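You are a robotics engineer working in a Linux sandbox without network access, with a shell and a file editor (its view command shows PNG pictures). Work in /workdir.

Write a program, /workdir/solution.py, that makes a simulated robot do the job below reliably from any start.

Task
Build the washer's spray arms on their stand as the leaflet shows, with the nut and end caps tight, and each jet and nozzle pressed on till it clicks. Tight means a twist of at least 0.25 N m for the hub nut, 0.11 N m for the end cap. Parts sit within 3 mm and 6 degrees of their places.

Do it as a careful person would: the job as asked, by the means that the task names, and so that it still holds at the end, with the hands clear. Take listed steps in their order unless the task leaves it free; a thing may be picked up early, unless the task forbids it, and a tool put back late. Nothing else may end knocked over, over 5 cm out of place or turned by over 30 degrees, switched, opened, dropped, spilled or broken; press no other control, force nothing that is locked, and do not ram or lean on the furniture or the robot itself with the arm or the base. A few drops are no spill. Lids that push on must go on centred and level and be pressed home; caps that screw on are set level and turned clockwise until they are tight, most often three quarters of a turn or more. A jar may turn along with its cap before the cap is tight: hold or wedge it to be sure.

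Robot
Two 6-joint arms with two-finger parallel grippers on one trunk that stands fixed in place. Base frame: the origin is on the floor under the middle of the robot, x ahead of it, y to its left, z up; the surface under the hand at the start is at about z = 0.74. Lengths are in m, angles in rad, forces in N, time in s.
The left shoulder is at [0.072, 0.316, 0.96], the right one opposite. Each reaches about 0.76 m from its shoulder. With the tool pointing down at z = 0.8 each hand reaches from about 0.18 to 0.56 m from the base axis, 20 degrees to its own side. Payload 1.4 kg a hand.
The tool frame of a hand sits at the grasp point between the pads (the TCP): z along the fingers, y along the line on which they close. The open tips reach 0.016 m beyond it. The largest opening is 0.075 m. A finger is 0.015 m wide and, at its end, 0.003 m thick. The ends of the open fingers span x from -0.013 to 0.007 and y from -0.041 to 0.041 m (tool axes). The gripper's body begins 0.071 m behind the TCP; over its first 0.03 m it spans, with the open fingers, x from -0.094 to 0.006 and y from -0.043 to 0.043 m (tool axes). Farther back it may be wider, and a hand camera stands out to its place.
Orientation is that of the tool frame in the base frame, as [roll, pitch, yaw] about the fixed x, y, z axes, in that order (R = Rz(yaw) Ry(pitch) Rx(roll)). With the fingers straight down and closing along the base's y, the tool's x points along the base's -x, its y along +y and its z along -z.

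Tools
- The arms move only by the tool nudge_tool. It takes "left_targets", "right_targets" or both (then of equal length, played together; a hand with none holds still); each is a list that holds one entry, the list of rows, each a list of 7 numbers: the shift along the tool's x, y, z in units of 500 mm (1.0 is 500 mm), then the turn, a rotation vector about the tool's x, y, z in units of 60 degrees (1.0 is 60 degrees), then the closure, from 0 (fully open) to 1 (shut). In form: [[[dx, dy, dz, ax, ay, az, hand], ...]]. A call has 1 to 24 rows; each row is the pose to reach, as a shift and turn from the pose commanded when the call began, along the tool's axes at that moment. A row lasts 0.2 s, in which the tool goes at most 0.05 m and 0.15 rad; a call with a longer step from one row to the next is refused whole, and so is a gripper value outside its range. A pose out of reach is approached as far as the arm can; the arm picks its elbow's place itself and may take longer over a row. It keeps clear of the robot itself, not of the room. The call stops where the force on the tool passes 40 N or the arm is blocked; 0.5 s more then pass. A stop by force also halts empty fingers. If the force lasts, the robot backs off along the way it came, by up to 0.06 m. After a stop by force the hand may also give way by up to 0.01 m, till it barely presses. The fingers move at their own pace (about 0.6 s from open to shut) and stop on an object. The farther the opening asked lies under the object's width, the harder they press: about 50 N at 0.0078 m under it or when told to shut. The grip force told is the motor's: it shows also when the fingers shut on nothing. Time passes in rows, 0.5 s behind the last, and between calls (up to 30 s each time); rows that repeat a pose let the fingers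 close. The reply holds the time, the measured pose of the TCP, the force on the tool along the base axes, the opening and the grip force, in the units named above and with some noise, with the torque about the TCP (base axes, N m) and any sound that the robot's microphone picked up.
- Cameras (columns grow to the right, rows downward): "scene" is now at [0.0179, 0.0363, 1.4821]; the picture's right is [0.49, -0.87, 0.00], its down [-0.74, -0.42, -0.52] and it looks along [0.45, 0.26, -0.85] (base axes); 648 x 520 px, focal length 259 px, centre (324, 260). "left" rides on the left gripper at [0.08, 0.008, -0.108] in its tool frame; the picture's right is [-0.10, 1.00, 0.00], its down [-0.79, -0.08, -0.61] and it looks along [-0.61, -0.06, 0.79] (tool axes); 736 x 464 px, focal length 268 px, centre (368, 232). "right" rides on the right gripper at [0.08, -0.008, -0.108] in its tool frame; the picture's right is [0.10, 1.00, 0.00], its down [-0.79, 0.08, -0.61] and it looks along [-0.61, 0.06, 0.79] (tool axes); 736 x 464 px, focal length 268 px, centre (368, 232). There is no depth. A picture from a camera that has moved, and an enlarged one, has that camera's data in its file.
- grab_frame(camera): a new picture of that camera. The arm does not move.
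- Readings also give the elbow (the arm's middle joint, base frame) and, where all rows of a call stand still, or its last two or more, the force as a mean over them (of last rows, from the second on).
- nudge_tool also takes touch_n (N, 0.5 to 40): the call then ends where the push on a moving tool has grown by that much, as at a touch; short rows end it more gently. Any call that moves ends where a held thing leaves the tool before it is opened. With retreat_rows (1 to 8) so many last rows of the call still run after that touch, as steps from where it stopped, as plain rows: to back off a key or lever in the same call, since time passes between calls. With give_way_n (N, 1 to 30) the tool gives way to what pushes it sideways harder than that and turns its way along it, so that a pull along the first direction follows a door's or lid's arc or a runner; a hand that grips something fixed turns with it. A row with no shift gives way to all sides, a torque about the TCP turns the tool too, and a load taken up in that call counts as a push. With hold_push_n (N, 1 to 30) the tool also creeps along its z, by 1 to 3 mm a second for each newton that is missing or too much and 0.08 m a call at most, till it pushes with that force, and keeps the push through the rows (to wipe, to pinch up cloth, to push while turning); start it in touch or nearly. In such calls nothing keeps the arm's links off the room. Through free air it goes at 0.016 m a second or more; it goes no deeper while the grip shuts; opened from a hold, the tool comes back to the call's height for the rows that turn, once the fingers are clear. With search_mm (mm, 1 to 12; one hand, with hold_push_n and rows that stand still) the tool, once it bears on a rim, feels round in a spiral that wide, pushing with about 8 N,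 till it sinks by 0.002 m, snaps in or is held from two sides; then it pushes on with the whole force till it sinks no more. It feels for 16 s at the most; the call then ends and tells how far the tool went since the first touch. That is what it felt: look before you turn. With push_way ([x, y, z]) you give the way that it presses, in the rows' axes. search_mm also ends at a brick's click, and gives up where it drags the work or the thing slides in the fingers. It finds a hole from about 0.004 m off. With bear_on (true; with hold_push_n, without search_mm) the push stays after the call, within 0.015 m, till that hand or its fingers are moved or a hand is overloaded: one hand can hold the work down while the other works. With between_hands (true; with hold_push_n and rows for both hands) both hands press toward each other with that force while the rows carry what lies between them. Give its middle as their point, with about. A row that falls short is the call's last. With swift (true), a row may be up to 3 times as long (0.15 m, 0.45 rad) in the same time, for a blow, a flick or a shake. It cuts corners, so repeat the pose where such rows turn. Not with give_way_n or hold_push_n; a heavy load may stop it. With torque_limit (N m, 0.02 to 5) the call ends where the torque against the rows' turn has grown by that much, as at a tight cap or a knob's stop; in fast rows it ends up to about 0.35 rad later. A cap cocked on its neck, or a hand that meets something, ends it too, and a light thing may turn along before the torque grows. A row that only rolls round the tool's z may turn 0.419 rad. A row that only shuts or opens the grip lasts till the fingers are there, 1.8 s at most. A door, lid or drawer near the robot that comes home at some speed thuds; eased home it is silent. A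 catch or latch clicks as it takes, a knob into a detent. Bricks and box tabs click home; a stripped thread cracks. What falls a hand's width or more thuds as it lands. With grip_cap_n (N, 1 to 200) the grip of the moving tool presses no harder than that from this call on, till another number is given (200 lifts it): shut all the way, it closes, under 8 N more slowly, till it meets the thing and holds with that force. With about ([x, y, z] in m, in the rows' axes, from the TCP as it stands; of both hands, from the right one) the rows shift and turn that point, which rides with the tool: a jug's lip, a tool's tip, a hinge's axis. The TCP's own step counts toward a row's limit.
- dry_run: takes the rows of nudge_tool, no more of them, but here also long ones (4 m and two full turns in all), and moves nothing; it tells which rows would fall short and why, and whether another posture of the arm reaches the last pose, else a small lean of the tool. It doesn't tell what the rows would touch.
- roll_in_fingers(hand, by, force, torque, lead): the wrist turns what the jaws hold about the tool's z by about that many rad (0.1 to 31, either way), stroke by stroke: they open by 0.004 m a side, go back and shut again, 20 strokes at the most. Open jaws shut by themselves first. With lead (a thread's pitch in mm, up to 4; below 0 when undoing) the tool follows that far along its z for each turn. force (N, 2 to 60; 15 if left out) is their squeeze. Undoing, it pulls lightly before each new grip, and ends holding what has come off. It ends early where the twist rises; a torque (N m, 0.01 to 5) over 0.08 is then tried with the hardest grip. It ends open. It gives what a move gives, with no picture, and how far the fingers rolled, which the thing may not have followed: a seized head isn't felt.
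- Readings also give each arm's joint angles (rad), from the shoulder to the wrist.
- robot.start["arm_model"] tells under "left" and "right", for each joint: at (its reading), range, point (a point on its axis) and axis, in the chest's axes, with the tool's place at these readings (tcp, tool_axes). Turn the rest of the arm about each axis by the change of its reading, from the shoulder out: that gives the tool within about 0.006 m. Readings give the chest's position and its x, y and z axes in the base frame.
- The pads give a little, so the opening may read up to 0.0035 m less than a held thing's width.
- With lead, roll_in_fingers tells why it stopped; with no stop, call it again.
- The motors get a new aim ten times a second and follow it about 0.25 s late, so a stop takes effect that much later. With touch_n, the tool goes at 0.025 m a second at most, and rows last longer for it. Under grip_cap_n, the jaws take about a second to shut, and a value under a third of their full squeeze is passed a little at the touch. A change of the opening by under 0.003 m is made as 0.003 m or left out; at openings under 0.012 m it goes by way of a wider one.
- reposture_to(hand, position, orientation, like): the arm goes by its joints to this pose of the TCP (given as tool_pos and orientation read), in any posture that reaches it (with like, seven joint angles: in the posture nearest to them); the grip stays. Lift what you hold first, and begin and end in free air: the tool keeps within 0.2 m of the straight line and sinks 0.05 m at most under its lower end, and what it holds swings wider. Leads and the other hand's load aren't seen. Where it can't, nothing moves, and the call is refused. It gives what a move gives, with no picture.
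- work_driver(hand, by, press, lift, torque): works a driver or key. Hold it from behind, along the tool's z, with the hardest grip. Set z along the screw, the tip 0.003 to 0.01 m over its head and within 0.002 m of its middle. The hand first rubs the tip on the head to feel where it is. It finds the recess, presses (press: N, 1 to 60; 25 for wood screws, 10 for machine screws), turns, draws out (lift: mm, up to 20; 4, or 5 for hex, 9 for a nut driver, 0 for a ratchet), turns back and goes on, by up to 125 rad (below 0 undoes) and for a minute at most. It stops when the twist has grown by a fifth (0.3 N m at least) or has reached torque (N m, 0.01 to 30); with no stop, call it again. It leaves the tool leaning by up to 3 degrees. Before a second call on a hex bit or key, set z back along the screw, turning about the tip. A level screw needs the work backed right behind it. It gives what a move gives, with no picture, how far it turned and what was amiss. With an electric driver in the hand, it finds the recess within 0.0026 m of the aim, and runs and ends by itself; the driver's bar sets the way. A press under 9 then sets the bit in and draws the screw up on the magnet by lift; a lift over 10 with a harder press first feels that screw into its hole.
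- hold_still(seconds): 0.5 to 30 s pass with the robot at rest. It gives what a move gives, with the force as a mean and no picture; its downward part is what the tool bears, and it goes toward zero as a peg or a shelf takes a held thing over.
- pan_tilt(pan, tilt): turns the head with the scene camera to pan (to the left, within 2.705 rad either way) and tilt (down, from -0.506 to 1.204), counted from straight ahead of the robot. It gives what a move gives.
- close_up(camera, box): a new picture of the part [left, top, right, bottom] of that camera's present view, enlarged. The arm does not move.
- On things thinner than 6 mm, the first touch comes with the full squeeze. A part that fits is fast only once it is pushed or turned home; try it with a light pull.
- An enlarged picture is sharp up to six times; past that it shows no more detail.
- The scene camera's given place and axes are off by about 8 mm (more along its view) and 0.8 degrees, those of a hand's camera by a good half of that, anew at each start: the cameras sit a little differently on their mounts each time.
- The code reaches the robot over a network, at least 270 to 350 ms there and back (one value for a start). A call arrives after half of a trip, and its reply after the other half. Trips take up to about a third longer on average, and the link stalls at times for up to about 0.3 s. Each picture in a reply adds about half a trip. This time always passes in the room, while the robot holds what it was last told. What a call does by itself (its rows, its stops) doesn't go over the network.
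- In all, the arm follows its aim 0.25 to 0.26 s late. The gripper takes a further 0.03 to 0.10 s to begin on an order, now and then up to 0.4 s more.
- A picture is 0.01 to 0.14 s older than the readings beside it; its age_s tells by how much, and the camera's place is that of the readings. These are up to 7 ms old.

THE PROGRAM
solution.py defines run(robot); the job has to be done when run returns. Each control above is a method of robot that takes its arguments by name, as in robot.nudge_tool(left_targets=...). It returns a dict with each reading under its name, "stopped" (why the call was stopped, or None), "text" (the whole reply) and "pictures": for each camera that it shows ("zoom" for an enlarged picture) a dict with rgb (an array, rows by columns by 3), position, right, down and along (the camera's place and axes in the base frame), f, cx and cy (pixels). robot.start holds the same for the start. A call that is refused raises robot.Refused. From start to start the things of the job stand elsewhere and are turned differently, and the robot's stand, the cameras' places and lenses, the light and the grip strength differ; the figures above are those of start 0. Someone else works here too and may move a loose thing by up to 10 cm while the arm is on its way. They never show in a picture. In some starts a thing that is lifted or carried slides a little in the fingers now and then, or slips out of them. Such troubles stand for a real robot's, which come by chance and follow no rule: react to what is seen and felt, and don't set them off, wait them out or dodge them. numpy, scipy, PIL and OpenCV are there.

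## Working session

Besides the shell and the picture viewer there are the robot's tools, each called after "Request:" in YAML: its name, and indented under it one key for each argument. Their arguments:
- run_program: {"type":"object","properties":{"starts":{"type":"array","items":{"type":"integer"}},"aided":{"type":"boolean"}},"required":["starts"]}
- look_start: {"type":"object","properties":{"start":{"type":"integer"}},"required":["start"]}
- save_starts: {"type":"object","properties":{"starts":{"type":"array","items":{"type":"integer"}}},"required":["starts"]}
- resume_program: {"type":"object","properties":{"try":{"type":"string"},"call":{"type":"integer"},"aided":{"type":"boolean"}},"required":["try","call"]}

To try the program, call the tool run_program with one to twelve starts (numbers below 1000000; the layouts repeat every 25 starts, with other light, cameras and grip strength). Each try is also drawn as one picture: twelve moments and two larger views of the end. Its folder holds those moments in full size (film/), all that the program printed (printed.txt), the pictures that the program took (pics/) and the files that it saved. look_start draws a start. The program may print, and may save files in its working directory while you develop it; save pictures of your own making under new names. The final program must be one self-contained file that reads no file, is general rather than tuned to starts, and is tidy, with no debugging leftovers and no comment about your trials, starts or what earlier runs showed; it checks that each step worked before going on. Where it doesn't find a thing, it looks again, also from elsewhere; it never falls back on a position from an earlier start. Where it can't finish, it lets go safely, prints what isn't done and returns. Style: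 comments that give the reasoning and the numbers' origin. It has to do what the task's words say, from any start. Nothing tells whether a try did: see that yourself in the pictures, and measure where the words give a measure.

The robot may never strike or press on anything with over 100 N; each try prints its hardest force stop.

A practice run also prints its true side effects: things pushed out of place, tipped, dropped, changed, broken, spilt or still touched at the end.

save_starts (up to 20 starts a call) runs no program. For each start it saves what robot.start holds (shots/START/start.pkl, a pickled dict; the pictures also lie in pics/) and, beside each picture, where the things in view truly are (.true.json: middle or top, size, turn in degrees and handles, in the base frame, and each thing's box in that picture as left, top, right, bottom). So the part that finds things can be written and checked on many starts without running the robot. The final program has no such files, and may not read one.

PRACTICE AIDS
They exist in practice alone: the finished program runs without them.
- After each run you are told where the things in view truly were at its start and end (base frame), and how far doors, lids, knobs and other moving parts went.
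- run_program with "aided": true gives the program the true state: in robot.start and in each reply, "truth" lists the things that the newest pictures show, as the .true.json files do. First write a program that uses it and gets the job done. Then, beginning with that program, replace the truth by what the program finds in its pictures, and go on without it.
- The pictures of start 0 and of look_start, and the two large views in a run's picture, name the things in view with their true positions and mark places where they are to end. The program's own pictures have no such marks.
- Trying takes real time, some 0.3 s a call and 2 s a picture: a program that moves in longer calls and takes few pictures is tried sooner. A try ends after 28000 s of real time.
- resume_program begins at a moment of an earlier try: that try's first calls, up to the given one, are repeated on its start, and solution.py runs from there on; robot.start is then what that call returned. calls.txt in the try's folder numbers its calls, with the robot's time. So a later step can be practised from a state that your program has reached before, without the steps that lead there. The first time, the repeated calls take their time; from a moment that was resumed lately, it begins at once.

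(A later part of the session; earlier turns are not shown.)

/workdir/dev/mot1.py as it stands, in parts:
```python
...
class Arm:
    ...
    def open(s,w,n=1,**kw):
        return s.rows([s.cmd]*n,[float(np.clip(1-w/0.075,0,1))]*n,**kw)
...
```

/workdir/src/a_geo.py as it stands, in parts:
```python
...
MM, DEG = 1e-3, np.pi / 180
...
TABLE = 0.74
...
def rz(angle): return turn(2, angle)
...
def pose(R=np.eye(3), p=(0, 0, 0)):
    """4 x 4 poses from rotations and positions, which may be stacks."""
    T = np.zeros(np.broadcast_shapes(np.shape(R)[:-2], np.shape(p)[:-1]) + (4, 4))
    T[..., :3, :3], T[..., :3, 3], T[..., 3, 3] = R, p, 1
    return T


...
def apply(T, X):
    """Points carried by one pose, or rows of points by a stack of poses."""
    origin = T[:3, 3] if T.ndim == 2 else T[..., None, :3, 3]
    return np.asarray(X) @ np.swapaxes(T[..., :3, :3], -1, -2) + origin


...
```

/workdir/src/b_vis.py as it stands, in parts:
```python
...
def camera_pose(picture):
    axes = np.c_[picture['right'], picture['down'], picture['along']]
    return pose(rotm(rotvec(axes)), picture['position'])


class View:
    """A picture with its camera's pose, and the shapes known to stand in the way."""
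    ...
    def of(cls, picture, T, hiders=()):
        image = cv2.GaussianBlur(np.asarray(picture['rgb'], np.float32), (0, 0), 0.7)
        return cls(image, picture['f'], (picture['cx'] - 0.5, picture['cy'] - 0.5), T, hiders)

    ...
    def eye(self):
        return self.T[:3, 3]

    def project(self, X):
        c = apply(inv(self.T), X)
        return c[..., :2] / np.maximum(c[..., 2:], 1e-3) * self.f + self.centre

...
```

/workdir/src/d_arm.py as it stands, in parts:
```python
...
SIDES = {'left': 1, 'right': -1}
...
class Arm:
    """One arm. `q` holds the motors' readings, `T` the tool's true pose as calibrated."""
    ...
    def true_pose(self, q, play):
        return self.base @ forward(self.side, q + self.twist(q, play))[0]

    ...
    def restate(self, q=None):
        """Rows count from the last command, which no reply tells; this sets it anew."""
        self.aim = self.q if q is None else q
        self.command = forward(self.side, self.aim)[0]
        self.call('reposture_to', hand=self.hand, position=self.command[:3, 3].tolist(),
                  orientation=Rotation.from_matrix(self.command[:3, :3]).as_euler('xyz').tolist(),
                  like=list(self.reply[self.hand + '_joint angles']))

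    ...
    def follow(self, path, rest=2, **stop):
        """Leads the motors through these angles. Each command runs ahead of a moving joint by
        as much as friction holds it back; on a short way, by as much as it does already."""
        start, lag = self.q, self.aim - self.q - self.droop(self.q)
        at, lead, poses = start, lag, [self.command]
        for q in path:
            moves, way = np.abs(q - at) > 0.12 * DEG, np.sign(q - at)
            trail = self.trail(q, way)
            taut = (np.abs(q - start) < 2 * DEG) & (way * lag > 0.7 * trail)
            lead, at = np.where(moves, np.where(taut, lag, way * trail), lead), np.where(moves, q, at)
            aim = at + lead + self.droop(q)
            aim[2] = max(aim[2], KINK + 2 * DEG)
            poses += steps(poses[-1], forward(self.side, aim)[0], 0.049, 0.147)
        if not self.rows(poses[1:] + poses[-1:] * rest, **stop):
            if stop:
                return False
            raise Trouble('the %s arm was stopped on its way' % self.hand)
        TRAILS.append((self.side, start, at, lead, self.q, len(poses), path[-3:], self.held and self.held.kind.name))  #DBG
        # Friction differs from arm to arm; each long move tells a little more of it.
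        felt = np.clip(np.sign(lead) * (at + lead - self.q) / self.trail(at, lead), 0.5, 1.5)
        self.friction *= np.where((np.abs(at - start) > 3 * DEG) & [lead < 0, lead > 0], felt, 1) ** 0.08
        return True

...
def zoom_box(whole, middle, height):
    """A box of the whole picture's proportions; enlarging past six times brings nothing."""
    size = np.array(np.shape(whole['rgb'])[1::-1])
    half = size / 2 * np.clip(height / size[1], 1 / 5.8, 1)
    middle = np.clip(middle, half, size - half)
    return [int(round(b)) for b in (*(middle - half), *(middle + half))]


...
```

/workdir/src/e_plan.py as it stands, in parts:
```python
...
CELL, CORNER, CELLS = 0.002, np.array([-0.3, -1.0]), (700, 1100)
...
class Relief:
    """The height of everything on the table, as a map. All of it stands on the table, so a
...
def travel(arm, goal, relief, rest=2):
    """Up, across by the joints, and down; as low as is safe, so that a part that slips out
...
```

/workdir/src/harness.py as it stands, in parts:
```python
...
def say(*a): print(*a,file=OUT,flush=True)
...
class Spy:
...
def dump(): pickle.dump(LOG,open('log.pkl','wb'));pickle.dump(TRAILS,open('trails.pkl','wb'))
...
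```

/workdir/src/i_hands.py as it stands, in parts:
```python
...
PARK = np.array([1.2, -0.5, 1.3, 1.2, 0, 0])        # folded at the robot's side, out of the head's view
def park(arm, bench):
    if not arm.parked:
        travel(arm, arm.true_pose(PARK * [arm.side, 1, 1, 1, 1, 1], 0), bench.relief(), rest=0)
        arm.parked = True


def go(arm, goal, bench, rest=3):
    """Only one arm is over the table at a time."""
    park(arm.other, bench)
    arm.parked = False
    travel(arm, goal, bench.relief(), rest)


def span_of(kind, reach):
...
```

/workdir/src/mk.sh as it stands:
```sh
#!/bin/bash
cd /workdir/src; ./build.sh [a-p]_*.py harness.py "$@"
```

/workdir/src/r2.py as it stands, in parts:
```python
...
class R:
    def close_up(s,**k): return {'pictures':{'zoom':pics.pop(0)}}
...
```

View /workdir/pics/a.png

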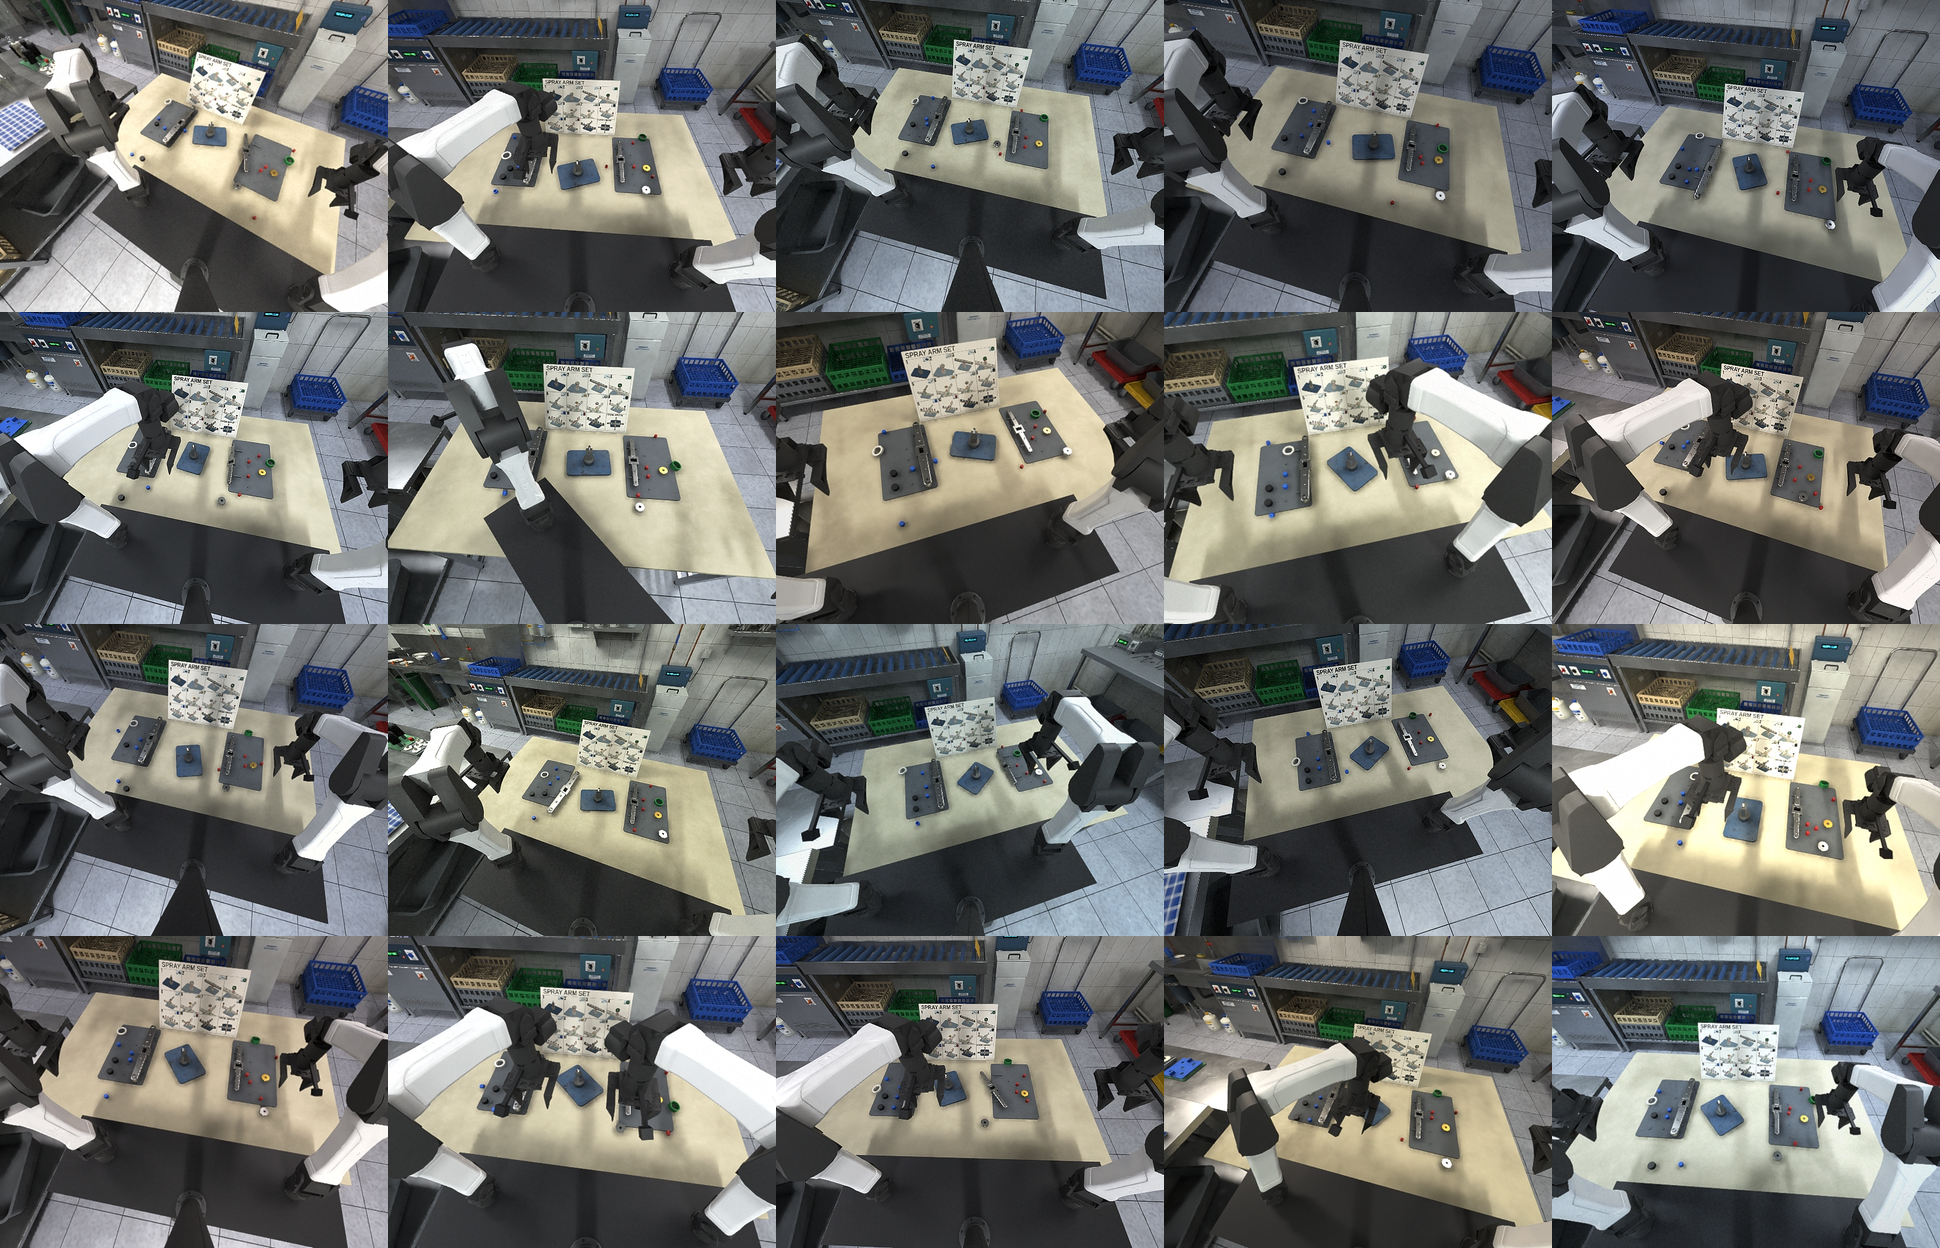

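```bash
cd /workdir/src; python - <<'E'
s=open('d_arm.py').read()
s=s.replace("(np.abs(q - start) < 2 * DEG) & (way * lag > 0.7 * trail)","(np.abs(q - start) < 3.5 * DEG) & (way * lag > 0.7 * trail)")
open('d_arm.py','w').write(s)
s=open('i_hands.py').read()
s=s.replace("""    park(arm.other, bench)
    arm.parked = False
""","""    park(arm.other, bench)
    if arm.parked:
        arm.restate()       # a stop of the other arm resets this one's command, too
        arm.parked = False
""")
open('i_hands.py','w').write(s)
E
cat > y_s1.py <<'E'
from j_mount import *
def run(robot):
    robot=Spy(robot)
    try:
        arms=[Arm(robot,h) for h in SIDES]
        F=np.full(CELLS,.865,np.float32);rel=Relief(F,[])
        for arm in arms: travel(arm,arm.true_pose(PARK*[arm.side,1,1,1,1,1],0),rel,rest=0)
        r=robot.grab_frame(camera='scene');whole=r['pictures']['scene'];truth=list(r['truth']);pics=[whole]
        w=[t for t in truth+robot.start['truth'] if t['name']=='thrust washer'][0]['centre'];R=np.eye(3)
        if abs(w[0]-.505)>.02: R=rz(np.pi/4)
        B=pose(R,[w[0],w[1],TABLE])@pose(p=[-.505,.36,0])
        view=View.of(whole,camera_pose(whole))
        for u in(.34,.64):
            for v in(-.42,0,.42):
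                uv=view.project(apply(B,[[u+a,v+b,0] for a in(-.18,.18) for b in(-.24,.24)]))
                lo,hi=uv.min(0),uv.max(0);size=hi-lo
                r=robot.close_up(camera='scene',box=zoom_box(whole,(lo+hi)/2,max(size[1],size[0]*520/648)))
                pics.append(r['pictures']['zoom']);truth+=r['truth']
        u={}
        for t in truth: u[(t['name'],tuple(np.round(t['centre'],2)))]=t
        pickle.dump(dict(pics=pics,truth=list(u.values()),B=B),open('survey.pkl','wb'))
    except Exception: say(traceback.format_exc());print(traceback.format_exc())
E
./mk.sh x_truth.py y_s1.py
```

```text
(no output)
```

Request:
run_program:
  starts: [0,1,2,3,4,5,6,7,8,9]
  aided: true

```text
start 0: the program ran to its end; ended at 14 s after 11 calls; force stops 0; side effects: none; picture: runs/024_start0/film.png
truly, at the start (base frame, m): arm stand middle [0.564, 0.246, 0.802], turned -66.0 degrees; bearing ring middle [0.684, 0.632, 0.751], turned 154.0 degrees; wash arm middle [0.545, 0.44, 0.772], turned 0.0 degrees; arm spacer middle [0.619, -0.202, 0.757], turned -57.0 degrees; rinse arm middle [0.56, 0.019, 0.761], turned -160.0 degrees; thrust washer middle [0.505, -0.15, 0.76], turned -90.0 degrees; hub nut middle [0.349, -0.016, 0.75], turned -38.0 degrees; end cap middle [0.238, 0.489, 0.75], turned 28.0 degrees; end cap middle [0.475, 0.57, 0.757], turned -90.0 degrees; wash jet middle [0.23, 0.557, 0.749], turned -111.0 degrees; wash jet middle [0.47, 0.505, 0.757], turned -90.0 degrees; wash jet middle [0.522, 0.392, 0.749], turned -176.0 degrees; wash jet middle [0.516, 0.585, 0.757], turned 127.0 degrees; rinse nozzle middle [0.251, -0.136, 0.749], turned 10.0 degrees; rinse nozzle middle [0.487, -0.088, 0.757], turned 125.0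 degrees; rinse nozzle middle [0.52, -0.105, 0.757], turned -124.0 degrees
truly, at the end (base frame, m): arm stand middle [0.564, 0.246, 0.802], turned -66.0 degrees; bearing ring middle [0.684, 0.632, 0.751], turned 154.0 degrees; wash arm middle [0.545, 0.44, 0.772], turned 0.0 degrees; arm spacer middle [0.619, -0.202, 0.757], turned -57.0 degrees; rinse arm middle [0.56, 0.019, 0.761], turned -160.0 degrees; thrust washer middle [0.505, -0.15, 0.76], turned -90.0 degrees; hub nut middle [0.349, -0.016, 0.75], turned -38.0 degrees; end cap middle [0.238, 0.489, 0.75], turned 28.0 degrees; end cap middle [0.475, 0.57, 0.757], turned -90.0 degrees; wash jet middle [0.23, 0.557, 0.749], turned -111.0 degrees; wash jet middle [0.47, 0.505, 0.757], turned -90.0 degrees; wash jet middle [0.522, 0.392, 0.749], turned -176.0 degrees; wash jet middle [0.516, 0.585, 0.757], turned 127.0 degrees; rinse nozzle middle [0.251, -0.136, 0.749], turned 10.0 degrees; rinse nozzle middle [0.487, -0.088, 0.757], turned 125.0 degrees; rinse nozzle middle [0.52, -0.105, 0.757], turned -124.0 degrees

start 1: the program ran to its end; ended at 15 s after 11 calls; force stops 0; side effects: none; picture: runs/024_start1/film.png
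truly, at the start (base frame, m): arm stand middle [0.458, 0.048, 0.802], turned 108.0 degrees; bearing ring middle [0.542, 0.449, 0.752], turned -14.0 degrees; wash arm middle [0.545, 0.29, 0.772], turned 0.0 degrees; arm spacer middle [0.718, -0.311, 0.757], turned 24.0 degrees; rinse arm middle [0.545, -0.17, 0.768], turned 0.0 degrees; thrust washer middle [0.505, -0.3, 0.76], turned -90.0 degrees; hub nut middle [0.38, -0.277, 0.758], turned 39.0 degrees; end cap middle [0.41, 0.42, 0.757], turned -90.0 degrees; end cap middle [0.46, 0.4, 0.757], turned -141.0 degrees; wash jet middle [0.333, 0.431, 0.749], turned 56.0 degrees; wash jet middle [0.47, 0.355, 0.757], turned -90.0 degrees; wash jet middle [0.674, 0.444, 0.757], turned -60.0 degrees; rinse nozzle middle [0.458, -0.324, 0.757], turned -103.0 degrees; rinse nozzle middle [0.507, -0.097, 0.749], turned 66.0 degrees; rinse nozzle middle [0.51, -0.238, 0.757], turned -84.0 degrees; rinse nozzle middle [0.673, -0.251, 0.757], turned -102.0 degrees
truly, at the end (base frame, m): arm stand middle [0.458, 0.048, 0.802], turned 108.0 degrees; bearing ring middle [0.542, 0.449, 0.752], turned -14.0 degrees; wash arm middle [0.545, 0.29, 0.772], turned 0.0 degrees; arm spacer middle [0.718, -0.311, 0.757], turned 24.0 degrees; rinse arm middle [0.545, -0.17, 0.768], turned 0.0 degrees; thrust washer middle [0.505, -0.3, 0.76], turned -90.0 degrees; hub nut middle [0.38, -0.277, 0.758], turned 39.0 degrees; end cap middle [0.41, 0.42, 0.757], turned -90.0 degrees; end cap middle [0.46, 0.4, 0.757], turned -141.0 degrees; wash jet middle [0.333, 0.431, 0.749], turned 56.0 degrees; wash jet middle [0.47, 0.355, 0.757], turned -90.0 degrees; wash jet middle [0.53, 0.355, 0.757], turned -90.0 degrees; wash jet middle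 [0.674, 0.444, 0.757], turned -60.0 degrees; rinse nozzle middle [0.458, -0.324, 0.757], turned -103.0 degrees; rinse nozzle middle [0.507, -0.097, 0.749], turned 66.0 degrees; rinse nozzle middle [0.51, -0.238, 0.757], turned -84.0 degrees

start 2: the program ran to its end; ended at 14 s after 11 calls; force stops 0; side effects: none; picture: runs/024_start2/film.png
truly, at the start (base frame, m): arm stand middle [0.504, 0.137, 0.802], turned 114.0 degrees; bearing ring middle [0.653, 0.528, 0.752], turned -105.0 degrees; wash arm middle [0.545, 0.34, 0.772], turned 0.0 degrees; arm spacer middle [0.691, -0.274, 0.757], turned -143.0 degrees; rinse arm middle [0.545, -0.12, 0.768], turned 0.0 degrees; thrust washer middle [0.505, -0.25, 0.76], turned -90.0 degrees; hub nut middle [0.456, -0.03, 0.75], turned 120.0 degrees; end cap middle [0.292, 0.441, 0.75], turned -90.0 degrees; end cap middle [0.475, 0.47, 0.757], turned -90.0 degrees; wash jet middle [0.254, 0.271, 0.749], turned 171.0 degrees; wash jet middle [0.495, 0.389, 0.757], turned -119.0 degrees; wash jet middle [0.53, 0.405, 0.757], turned -90.0 degrees; wash jet middle [0.703, 0.425, 0.757], turned 59.0 degrees; rinse nozzle middle [0.402, -0.056, 0.749], turned 75.0 degrees; rinse nozzle middle [0.47, -0.18, 0.757], turned -90.0 degrees; rinse nozzle middle [0.53, -0.18, 0.757], turned -90.0 degrees
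truly, at the end (base frame, m): arm stand middle [0.504, 0.137, 0.802], turned 114.0 degrees; bearing ring middle [0.653, 0.528, 0.752], turned -105.0 degrees; wash arm middle [0.545, 0.34, 0.772], turned 0.0 degrees; arm spacer middle [0.691, -0.274, 0.757], turned -143.0 degrees; rinse arm middle [0.545, -0.12, 0.768], turned 0.0 degrees; thrust washer middle [0.505, -0.25, 0.76], turned -90.0 degrees; hub nut middle [0.456, -0.03, 0.75], turned 120.0 degrees; end cap middle [0.292, 0.441, 0.75], turned -90.0 degrees; end cap middle [0.475, 0.47, 0.757], turned -90.0 degrees; wash jet middle [0.254, 0.271, 0.749], turned 171.0 degrees; wash jet middle [0.495, 0.389, 0.757], turned -119.0 degrees; wash jet middle [0.53, 0.405, 0.757], turned -90.0 degrees; wash jet middle [0.703, 0.425, 0.757], turned 59.0 degrees; rinse nozzle middle [0.402, -0.056, 0.749], turned 75.0 degrees; rinse nozzle middle [0.47, -0.18, 0.757], turned -90.0 degrees; rinse nozzle middle [0.53, -0.18, 0.757], turned -90.0 degrees

start 3: the program ran to its end; ended at 14 s after 11 calls; force stops 0; side effects: none; picture: runs/024_start3/film.png
truly, at the start (base frame, m): arm stand middle [0.506, 0.055, 0.802], turned -74.0 degrees; bearing ring middle [0.698, 0.495, 0.752], turned -92.0 degrees; wash arm middle [0.545, 0.34, 0.772], turned 0.0 degrees; arm spacer middle [0.573, -0.267, 0.757], turned -108.0 degrees; rinse arm middle [0.545, -0.12, 0.768], turned 0.0 degrees; thrust washer middle [0.505, -0.25, 0.76], turned -90.0 degrees; hub nut middle [0.336, -0.264, 0.75], turned -134.0 degrees; end cap middle [0.273, 0.416, 0.75], turned 69.0 degrees; end cap middle [0.437, 0.481, 0.757], turned -172.0 degrees; wash jet middle [0.473, 0.27, 0.749], turned -156.0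 degrees; wash jet middle [0.47, 0.405, 0.757], turned -90.0 degrees; wash jet middle [0.547, 0.388, 0.757], turned 76.0 degrees; wash jet middle [0.639, 0.408, 0.757], turned 92.0 degrees; rinse nozzle middle [0.261, -0.077, 0.749], turned -123.0 degrees; rinse nozzle middle [0.47, -0.18, 0.757], turned -90.0 degrees; rinse nozzle middle [0.5, -0.169, 0.757], turned 4.0 degrees
truly, at the end (base frame, m): arm stand middle [0.506, 0.055, 0.802], turned -74.0 degrees; bearing ring middle [0.698, 0.495, 0.752], turned -92.0 degrees; wash arm middle [0.545, 0.34, 0.772], turned 0.0 degrees; arm spacer middle [0.573, -0.267, 0.757], turned -108.0 degrees; rinse arm middle [0.545, -0.12, 0.768], turned 0.0 degrees; thrust washer middle [0.505, -0.25, 0.76], turned -90.0 degrees; hub nut middle [0.336, -0.264, 0.75], turned -134.0 degrees; end cap middle [0.273, 0.416, 0.75], turned 69.0 degrees; end cap middle [0.437, 0.481, 0.757], turned -172.0 degrees; wash jet middle [0.473, 0.27, 0.749], turned -156.0 degrees; wash jet middle [0.47, 0.405, 0.757], turned -90.0 degrees; wash jet middle [0.547, 0.388, 0.757], turned 76.0 degrees; wash jet middle [0.639, 0.408, 0.757], turned 92.0 degrees; rinse nozzle middle [0.261, -0.077, 0.749], turned -123.0 degrees; rinse nozzle middle [0.47, -0.18, 0.757], turned -90.0 degrees; rinse nozzle middle [0.5, -0.169, 0.757], turned 4.0 degrees

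start 4: the program ran to its end; ended at 15 s after 11 calls; force stops 0; side effects: none; picture: runs/024_start4/film.png
truly, at the start (base frame, m): arm stand middle [0.537, 0.11, 0.802], turned 27.0 degrees; bearing ring middle [0.712, 0.448, 0.752], turned -75.0 degrees; wash arm middle [0.491, 0.304, 0.767], turned 0.0 degrees; arm spacer middle [0.683, -0.279, 0.757], turned -114.0 degrees; rinse arm middle [0.545, -0.12, 0.768], turned 0.0 degrees; thrust washer middle [0.505, -0.25, 0.76], turned -90.0 degrees; hub nut middle [0.345, -0.274, 0.75], turned -2.0 degrees; end cap middle [0.41, 0.47, 0.757], turned -90.0 degrees; end cap middle [0.475, 0.47, 0.757], turned -90.0 degrees; wash jet middle [0.399, 0.386, 0.757], turned 112.0 degrees; wash jet middle [0.47, 0.405, 0.757], turned -90.0 degrees; wash jet middle [0.477, 0.367, 0.757], turned 124.0 degrees; wash jet middle [0.59, 0.502, 0.757], turned 93.0 degrees; rinse nozzle middle [0.445, -0.049, 0.749], turned 141.0 degrees; rinse nozzle middle [0.49, -0.19, 0.757], turned 47.0 degrees; rinse nozzle middle [0.544, -0.197, 0.757], turned -78.0 degrees
truly, at the end (base frame, m): arm stand middle [0.537, 0.11, 0.802], turned 27.0 degrees; bearing ring middle [0.712, 0.448, 0.752], turned -75.0 degrees; wash arm middle [0.491, 0.304, 0.767], turned 0.0 degrees; arm spacer middle [0.683, -0.279, 0.757], turned -114.0 degrees; rinse arm middle [0.545, -0.12, 0.768], turned 0.0 degrees; thrust washer middle [0.505, -0.25, 0.76], turned -90.0 degrees; hub nut middle [0.345, -0.274, 0.75], turned -2.0 degrees; end cap middle [0.41, 0.47, 0.757], turned -90.0 degrees; end cap middle [0.475, 0.47, 0.757], turned -90.0 degrees; wash jet middle [0.399, 0.386, 0.757], turned 112.0 degrees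; wash jet middle [0.47, 0.405, 0.757], turned -90.0 degrees; wash jet middle [0.477, 0.367, 0.757], turned 124.0 degrees; wash jet middle [0.59, 0.502, 0.757], turned 93.0 degrees; rinse nozzle middle [0.445, -0.049, 0.749], turned 141.0 degrees; rinse nozzle middle [0.49, -0.19, 0.757], turned 47.0 degrees; rinse nozzle middle [0.544, -0.197, 0.757], turned -78.0 degrees

start 5: the program ran to its end; ended at 14 s after 11 calls; force stops 0; side effects: none; picture: runs/024_start5/film.png
truly, at the start (base frame, m): arm stand middle [0.54, 0.124, 0.802], turned 171.0 degrees; bearing ring middle [0.553, 0.5, 0.752], turned 37.0 degrees; wash arm middle [0.545, 0.34, 0.772], turned 0.0 degrees; arm spacer middle [0.575, -0.296, 0.757], turned -57.0 degrees; rinse arm middle [0.538, -0.086, 0.763], turned 179.0 degrees; thrust washer middle [0.505, -0.25, 0.76], turned -90.0 degrees; hub nut middle [0.31, -0.058, 0.75], turned -53.0 degrees; end cap middle [0.234, 0.425, 0.75], turned 101.0 degrees; end cap middle [0.422, 0.443, 0.757], turned -139.0 degrees; wash jet middle [0.311, 0.316, 0.749], turned -32.0 degrees; wash jet middle [0.47, 0.405, 0.757], turned -90.0 degrees; wash jet middle [0.718, 0.462, 0.757], turned 133.0 degrees; rinse nozzle middle [0.361, -0.142, 0.749], turned 12.0 degrees; rinse nozzle middle [0.47, -0.18, 0.757], turned -90.0 degrees; rinse nozzle middle [0.562, -0.182, 0.757], turned -121.0 degrees; rinse nozzle middle [0.613, -0.237, 0.757], turned 108.0 degrees
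truly, at the end (base frame, m): arm stand middle [0.54, 0.124, 0.802], turned 171.0 degrees; bearing ring middle [0.553, 0.5, 0.752], turned 37.0 degrees; wash arm middle [0.545, 0.34, 0.772], turned 0.0 degrees; arm spacer middle [0.575, -0.296, 0.757], turned -57.0 degrees; rinse arm middle [0.538, -0.086, 0.763], turned 179.0 degrees; thrust washer middle [0.505, -0.25, 0.76], turned -90.0 degrees; hub nut middle [0.31, -0.058, 0.75], turned -53.0 degrees; end cap middle [0.234, 0.425, 0.75], turned 101.0 degrees; end cap middle [0.422, 0.443, 0.757], turned -139.0 degrees; wash jet middle [0.311, 0.316, 0.749], turned -32.0 degrees; wash jet middle [0.47, 0.405, 0.757], turned -90.0 degrees; wash jet middle [0.53, 0.405, 0.757], turned -90.0 degrees; wash jet middle [0.718, 0.462, 0.757], turned 133.0 degrees; rinse nozzle middle [0.361, -0.142, 0.749], turned 12.0 degrees; rinse nozzle middle [0.47, -0.18, 0.757], turned -90.0 degrees; rinse nozzle middle [0.562, -0.182, 0.757], turned -121.0 degrees

start 6: the program ran to its end; ended at 14 s after 11 calls; force stops 0; side effects: none; picture: runs/024_start6/film.png
truly, at the start (base frame, m): arm stand middle [0.388, 0.434, 0.802], turned 140.0 degrees; bearing ring middle [0.18, 0.854, 0.752], turned -86.0 degrees; wash arm middle [0.216, 0.626, 0.772], turned 45.0 degrees; arm spacer middle [0.671, 0.159, 0.756], turned -132.0 degrees; rinse arm middle [0.541, 0.301, 0.768], turned 45.0 degrees; thrust washer middle [0.605, 0.18, 0.76], turned -45.0 degrees; hub nut middle [0.392, 0.137, 0.75], turned -94.0 degrees; end cap middle [0.024, 0.645, 0.757], turned 91.0 degrees; end cap middle [0.074, 0.668, 0.757], turned -45.0 degrees; wash jet middle [0.02, 0.541, 0.751], turned 55.0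 degrees; wash jet middle [0.117, 0.619, 0.757], turned -45.0 degrees; wash jet middle [0.193, 0.691, 0.757], turned 76.0 degrees; wash jet middle [0.105, 0.749, 0.757], turned 33.0 degrees; rinse nozzle middle [0.426, 0.175, 0.757], turned 148.0 degrees; rinse nozzle middle [0.53, 0.205, 0.757], turned -45.0 degrees; rinse nozzle middle [0.561, 0.239, 0.757], turned 64.0 degrees
truly, at the end (base frame, m): arm stand middle [0.388, 0.434, 0.802], turned 140.0 degrees; bearing ring middle [0.18, 0.854, 0.752], turned -86.0 degrees; wash arm middle [0.216, 0.626, 0.772], turned 45.0 degrees; arm spacer middle [0.671, 0.159, 0.756], turned -132.0 degrees; rinse arm middle [0.541, 0.301, 0.768], turned 45.0 degrees; thrust washer middle [0.605, 0.18, 0.76], turned -45.0 degrees; hub nut middle [0.392, 0.137, 0.75], turned -94.0 degrees; end cap middle [0.024, 0.645, 0.757], turned 91.0 degrees; end cap middle [0.074, 0.668, 0.757], turned -45.0 degrees; wash jet middle [0.02, 0.541, 0.751], turned 55.0 degrees; wash jet middle [0.117, 0.619, 0.757], turned -45.0 degrees; wash jet middle [0.193, 0.691, 0.757], turned 76.0 degrees; wash jet middle [0.105, 0.749, 0.757], turned 33.0 degrees; rinse nozzle middle [0.426, 0.175, 0.757], turned 148.0 degrees; rinse nozzle middle [0.53, 0.205, 0.757], turned -45.0 degrees; rinse nozzle middle [0.561, 0.239, 0.757], turned 64.0 degrees

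start 7: the program ran to its end; ended at 13 s after 11 calls; force stops 0; side effects: none; picture: runs/024_start7/film.png
truly, at the start (base frame, m): arm stand middle [0.526, -0.192, 0.802], turned -114.0 degrees; bearing ring middle [0.613, 0.229, 0.752], turned 32.0 degrees; wash arm middle [0.545, 0.04, 0.772], turned 0.0 degrees; arm spacer middle [0.619, -0.545, 0.757], turned 32.0 degrees; rinse arm middle [0.545, -0.42, 0.768], turned 0.0 degrees; thrust washer middle [0.505, -0.55, 0.76], turned -90.0 degrees; hub nut middle [0.371, -0.579, 0.758], turned 167.0 degrees; end cap middle [0.41, 0.17, 0.757], turned -90.0 degrees; end cap middle [0.475, 0.17, 0.757], turned -90.0 degrees; wash jet middle [0.26, 0.163, 0.749], turned -80.0 degrees; wash jet middle [0.474, 0.091, 0.757], turned -178.0 degrees; wash jet middle [0.492, -0.008, 0.749], turned 86.0 degrees; wash jet middle [0.711, 0.192, 0.757], turned 168.0 degrees; rinse nozzle middle [0.362, -0.359, 0.749], turned -40.0 degrees; rinse nozzle middle [0.546, -0.51, 0.757], turned -58.0 degrees; rinse nozzle middle [0.485, -0.466, 0.757], turned 8.0 degrees
truly, at the end (base frame, m): arm stand middle [0.526, -0.192, 0.802], turned -114.0 degrees; bearing ring middle [0.613, 0.229, 0.752], turned 32.0 degrees; wash arm middle [0.545, 0.04, 0.772], turned 0.0 degrees; arm spacer middle [0.619, -0.545, 0.757], turned 32.0 degrees; rinse arm middle [0.545, -0.42, 0.768], turned 0.0 degrees; thrust washer middle [0.505, -0.55, 0.76], turned -90.0 degrees; hub nut middle [0.371, -0.579, 0.758], turned 167.0 degrees; end cap middle [0.41, 0.17, 0.757], turned -90.0 degrees; end cap middle [0.475, 0.17, 0.757], turned -90.0 degrees; wash jet middle [0.26, 0.163, 0.749], turned -80.0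 degrees; wash jet middle [0.474, 0.091, 0.757], turned -178.0 degrees; wash jet middle [0.492, -0.008, 0.749], turned 86.0 degrees; wash jet middle [0.711, 0.192, 0.757], turned 168.0 degrees; rinse nozzle middle [0.362, -0.359, 0.749], turned -40.0 degrees; rinse nozzle middle [0.546, -0.51, 0.757], turned -58.0 degrees; rinse nozzle middle [0.485, -0.466, 0.757], turned 8.0 degrees

start 8: the program ran to its end; ended at 15 s after 11 calls; force stops 0; side effects: none; picture: runs/024_start8/film.png
truly, at the start (base frame, m): arm stand middle [0.513, -0.08, 0.802], turned -150.0 degrees; bearing ring middle [0.662, 0.191, 0.752], turned 64.0 degrees; wash arm middle [0.55, 0.117, 0.772], turned 177.0 degrees; arm spacer middle [0.708, -0.39, 0.757], turned -94.0 degrees; rinse arm middle [0.545, -0.332, 0.768], turned 0.0 degrees; thrust washer middle [0.506, -0.462, 0.76], turned -90.0 degrees; hub nut middle [0.383, -0.472, 0.758], turned -12.0 degrees; end cap middle [0.41, 0.27, 0.757], turned -90.0 degrees; end cap middle [0.475, 0.27, 0.757], turned -90.0 degrees; wash jet middle [0.358, 0.256, 0.752], turned 31.0 degrees; wash jet middle [0.47, 0.205, 0.757], turned -90.0 degrees; wash jet middle [0.53, 0.205, 0.757], turned -90.0 degrees; wash jet middle [0.732, 0.287, 0.752], turned -21.0 degrees; rinse nozzle middle [0.363, -0.323, 0.749], turned -52.0 degrees; rinse nozzle middle [0.486, -0.378, 0.757], turned -87.0 degrees; rinse nozzle middle [0.551, -0.418, 0.757], turned -14.0 degrees
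truly, at the end (base frame, m): arm stand middle [0.513, -0.08, 0.802], turned -150.0 degrees; bearing ring middle [0.662, 0.191, 0.752], turned 64.0 degrees; wash arm middle [0.55, 0.117, 0.772], turned 177.0 degrees; arm spacer middle [0.708, -0.39, 0.757], turned -94.0 degrees; rinse arm middle [0.545, -0.332, 0.768], turned 0.0 degrees; thrust washer middle [0.506, -0.462, 0.76], turned -90.0 degrees; hub nut middle [0.383, -0.472, 0.758], turned -12.0 degrees; end cap middle [0.41, 0.27, 0.757], turned -90.0 degrees; end cap middle [0.475, 0.27, 0.757], turned -90.0 degrees; wash jet middle [0.358, 0.256, 0.752], turned 31.0 degrees; wash jet middle [0.47, 0.205, 0.757], turned -90.0 degrees; wash jet middle [0.53, 0.205, 0.757], turned -90.0 degrees; wash jet middle [0.732, 0.287, 0.752], turned -21.0 degrees; rinse nozzle middle [0.363, -0.323, 0.749], turned -52.0 degrees; rinse nozzle middle [0.486, -0.378, 0.757], turned -87.0 degrees; rinse nozzle middle [0.551, -0.418, 0.757], turned -14.0 degrees

start 9: the program ran to its end; ended at 15 s after 11 calls; force stops 0; side effects: none; picture: runs/024_start9/film.png
truly, at the start (base frame, m): arm stand middle [0.48, 0.163, 0.802], turned -68.0 degrees; bearing ring middle [0.634, 0.577, 0.752], turned 135.0 degrees; wash arm middle [0.545, 0.44, 0.772], turned 0.0 degrees; arm spacer middle [0.656, -0.173, 0.757], turned 60.0 degrees; rinse arm middle [0.545, -0.02, 0.768], turned 0.0 degrees; thrust washer middle [0.505, -0.15, 0.76], turned -90.0 degrees; hub nut middle [0.391, -0.127, 0.758], turned -91.0 degrees; end cap middle [0.234, 0.48, 0.75], turned -48.0 degrees; end cap middle [0.475, 0.57, 0.757], turned -90.0 degrees; wash jet middle [0.366, 0.371, 0.749], turned -13.0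 degrees; wash jet middle [0.494, 0.51, 0.757], turned 60.0 degrees; wash jet middle [0.53, 0.505, 0.757], turned -90.0 degrees; wash jet middle [0.489, 0.642, 0.75], turned 178.0 degrees; rinse nozzle middle [0.427, -0.179, 0.757], turned 10.0 degrees; rinse nozzle middle [0.47, -0.08, 0.757], turned -90.0 degrees; rinse nozzle middle [0.549, -0.093, 0.757], turned 108.0 degrees
truly, at the end (base frame, m): arm stand middle [0.48, 0.163, 0.802], turned -68.0 degrees; bearing ring middle [0.634, 0.577, 0.752], turned 135.0 degrees; wash arm middle [0.545, 0.44, 0.772], turned 0.0 degrees; arm spacer middle [0.656, -0.173, 0.757], turned 60.0 degrees; rinse arm middle [0.545, -0.02, 0.768], turned 0.0 degrees; thrust washer middle [0.505, -0.15, 0.76], turned -90.0 degrees; hub nut middle [0.391, -0.127, 0.758], turned -91.0 degrees; end cap middle [0.234, 0.48, 0.75], turned -48.0 degrees; end cap middle [0.475, 0.57, 0.757], turned -90.0 degrees; wash jet middle [0.366, 0.371, 0.749], turned -13.0 degrees; wash jet middle [0.494, 0.51, 0.757], turned 60.0 degrees; wash jet middle [0.53, 0.505, 0.757], turned -90.0 degrees; wash jet middle [0.489, 0.642, 0.75], turned 178.0 degrees; rinse nozzle middle [0.427, -0.179, 0.757], turned 10.0 degrees; rinse nozzle middle [0.47, -0.08, 0.757], turned -90.0 degrees; rinse nozzle middle [0.549, -0.093, 0.757], turned 108.0 degrees
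```

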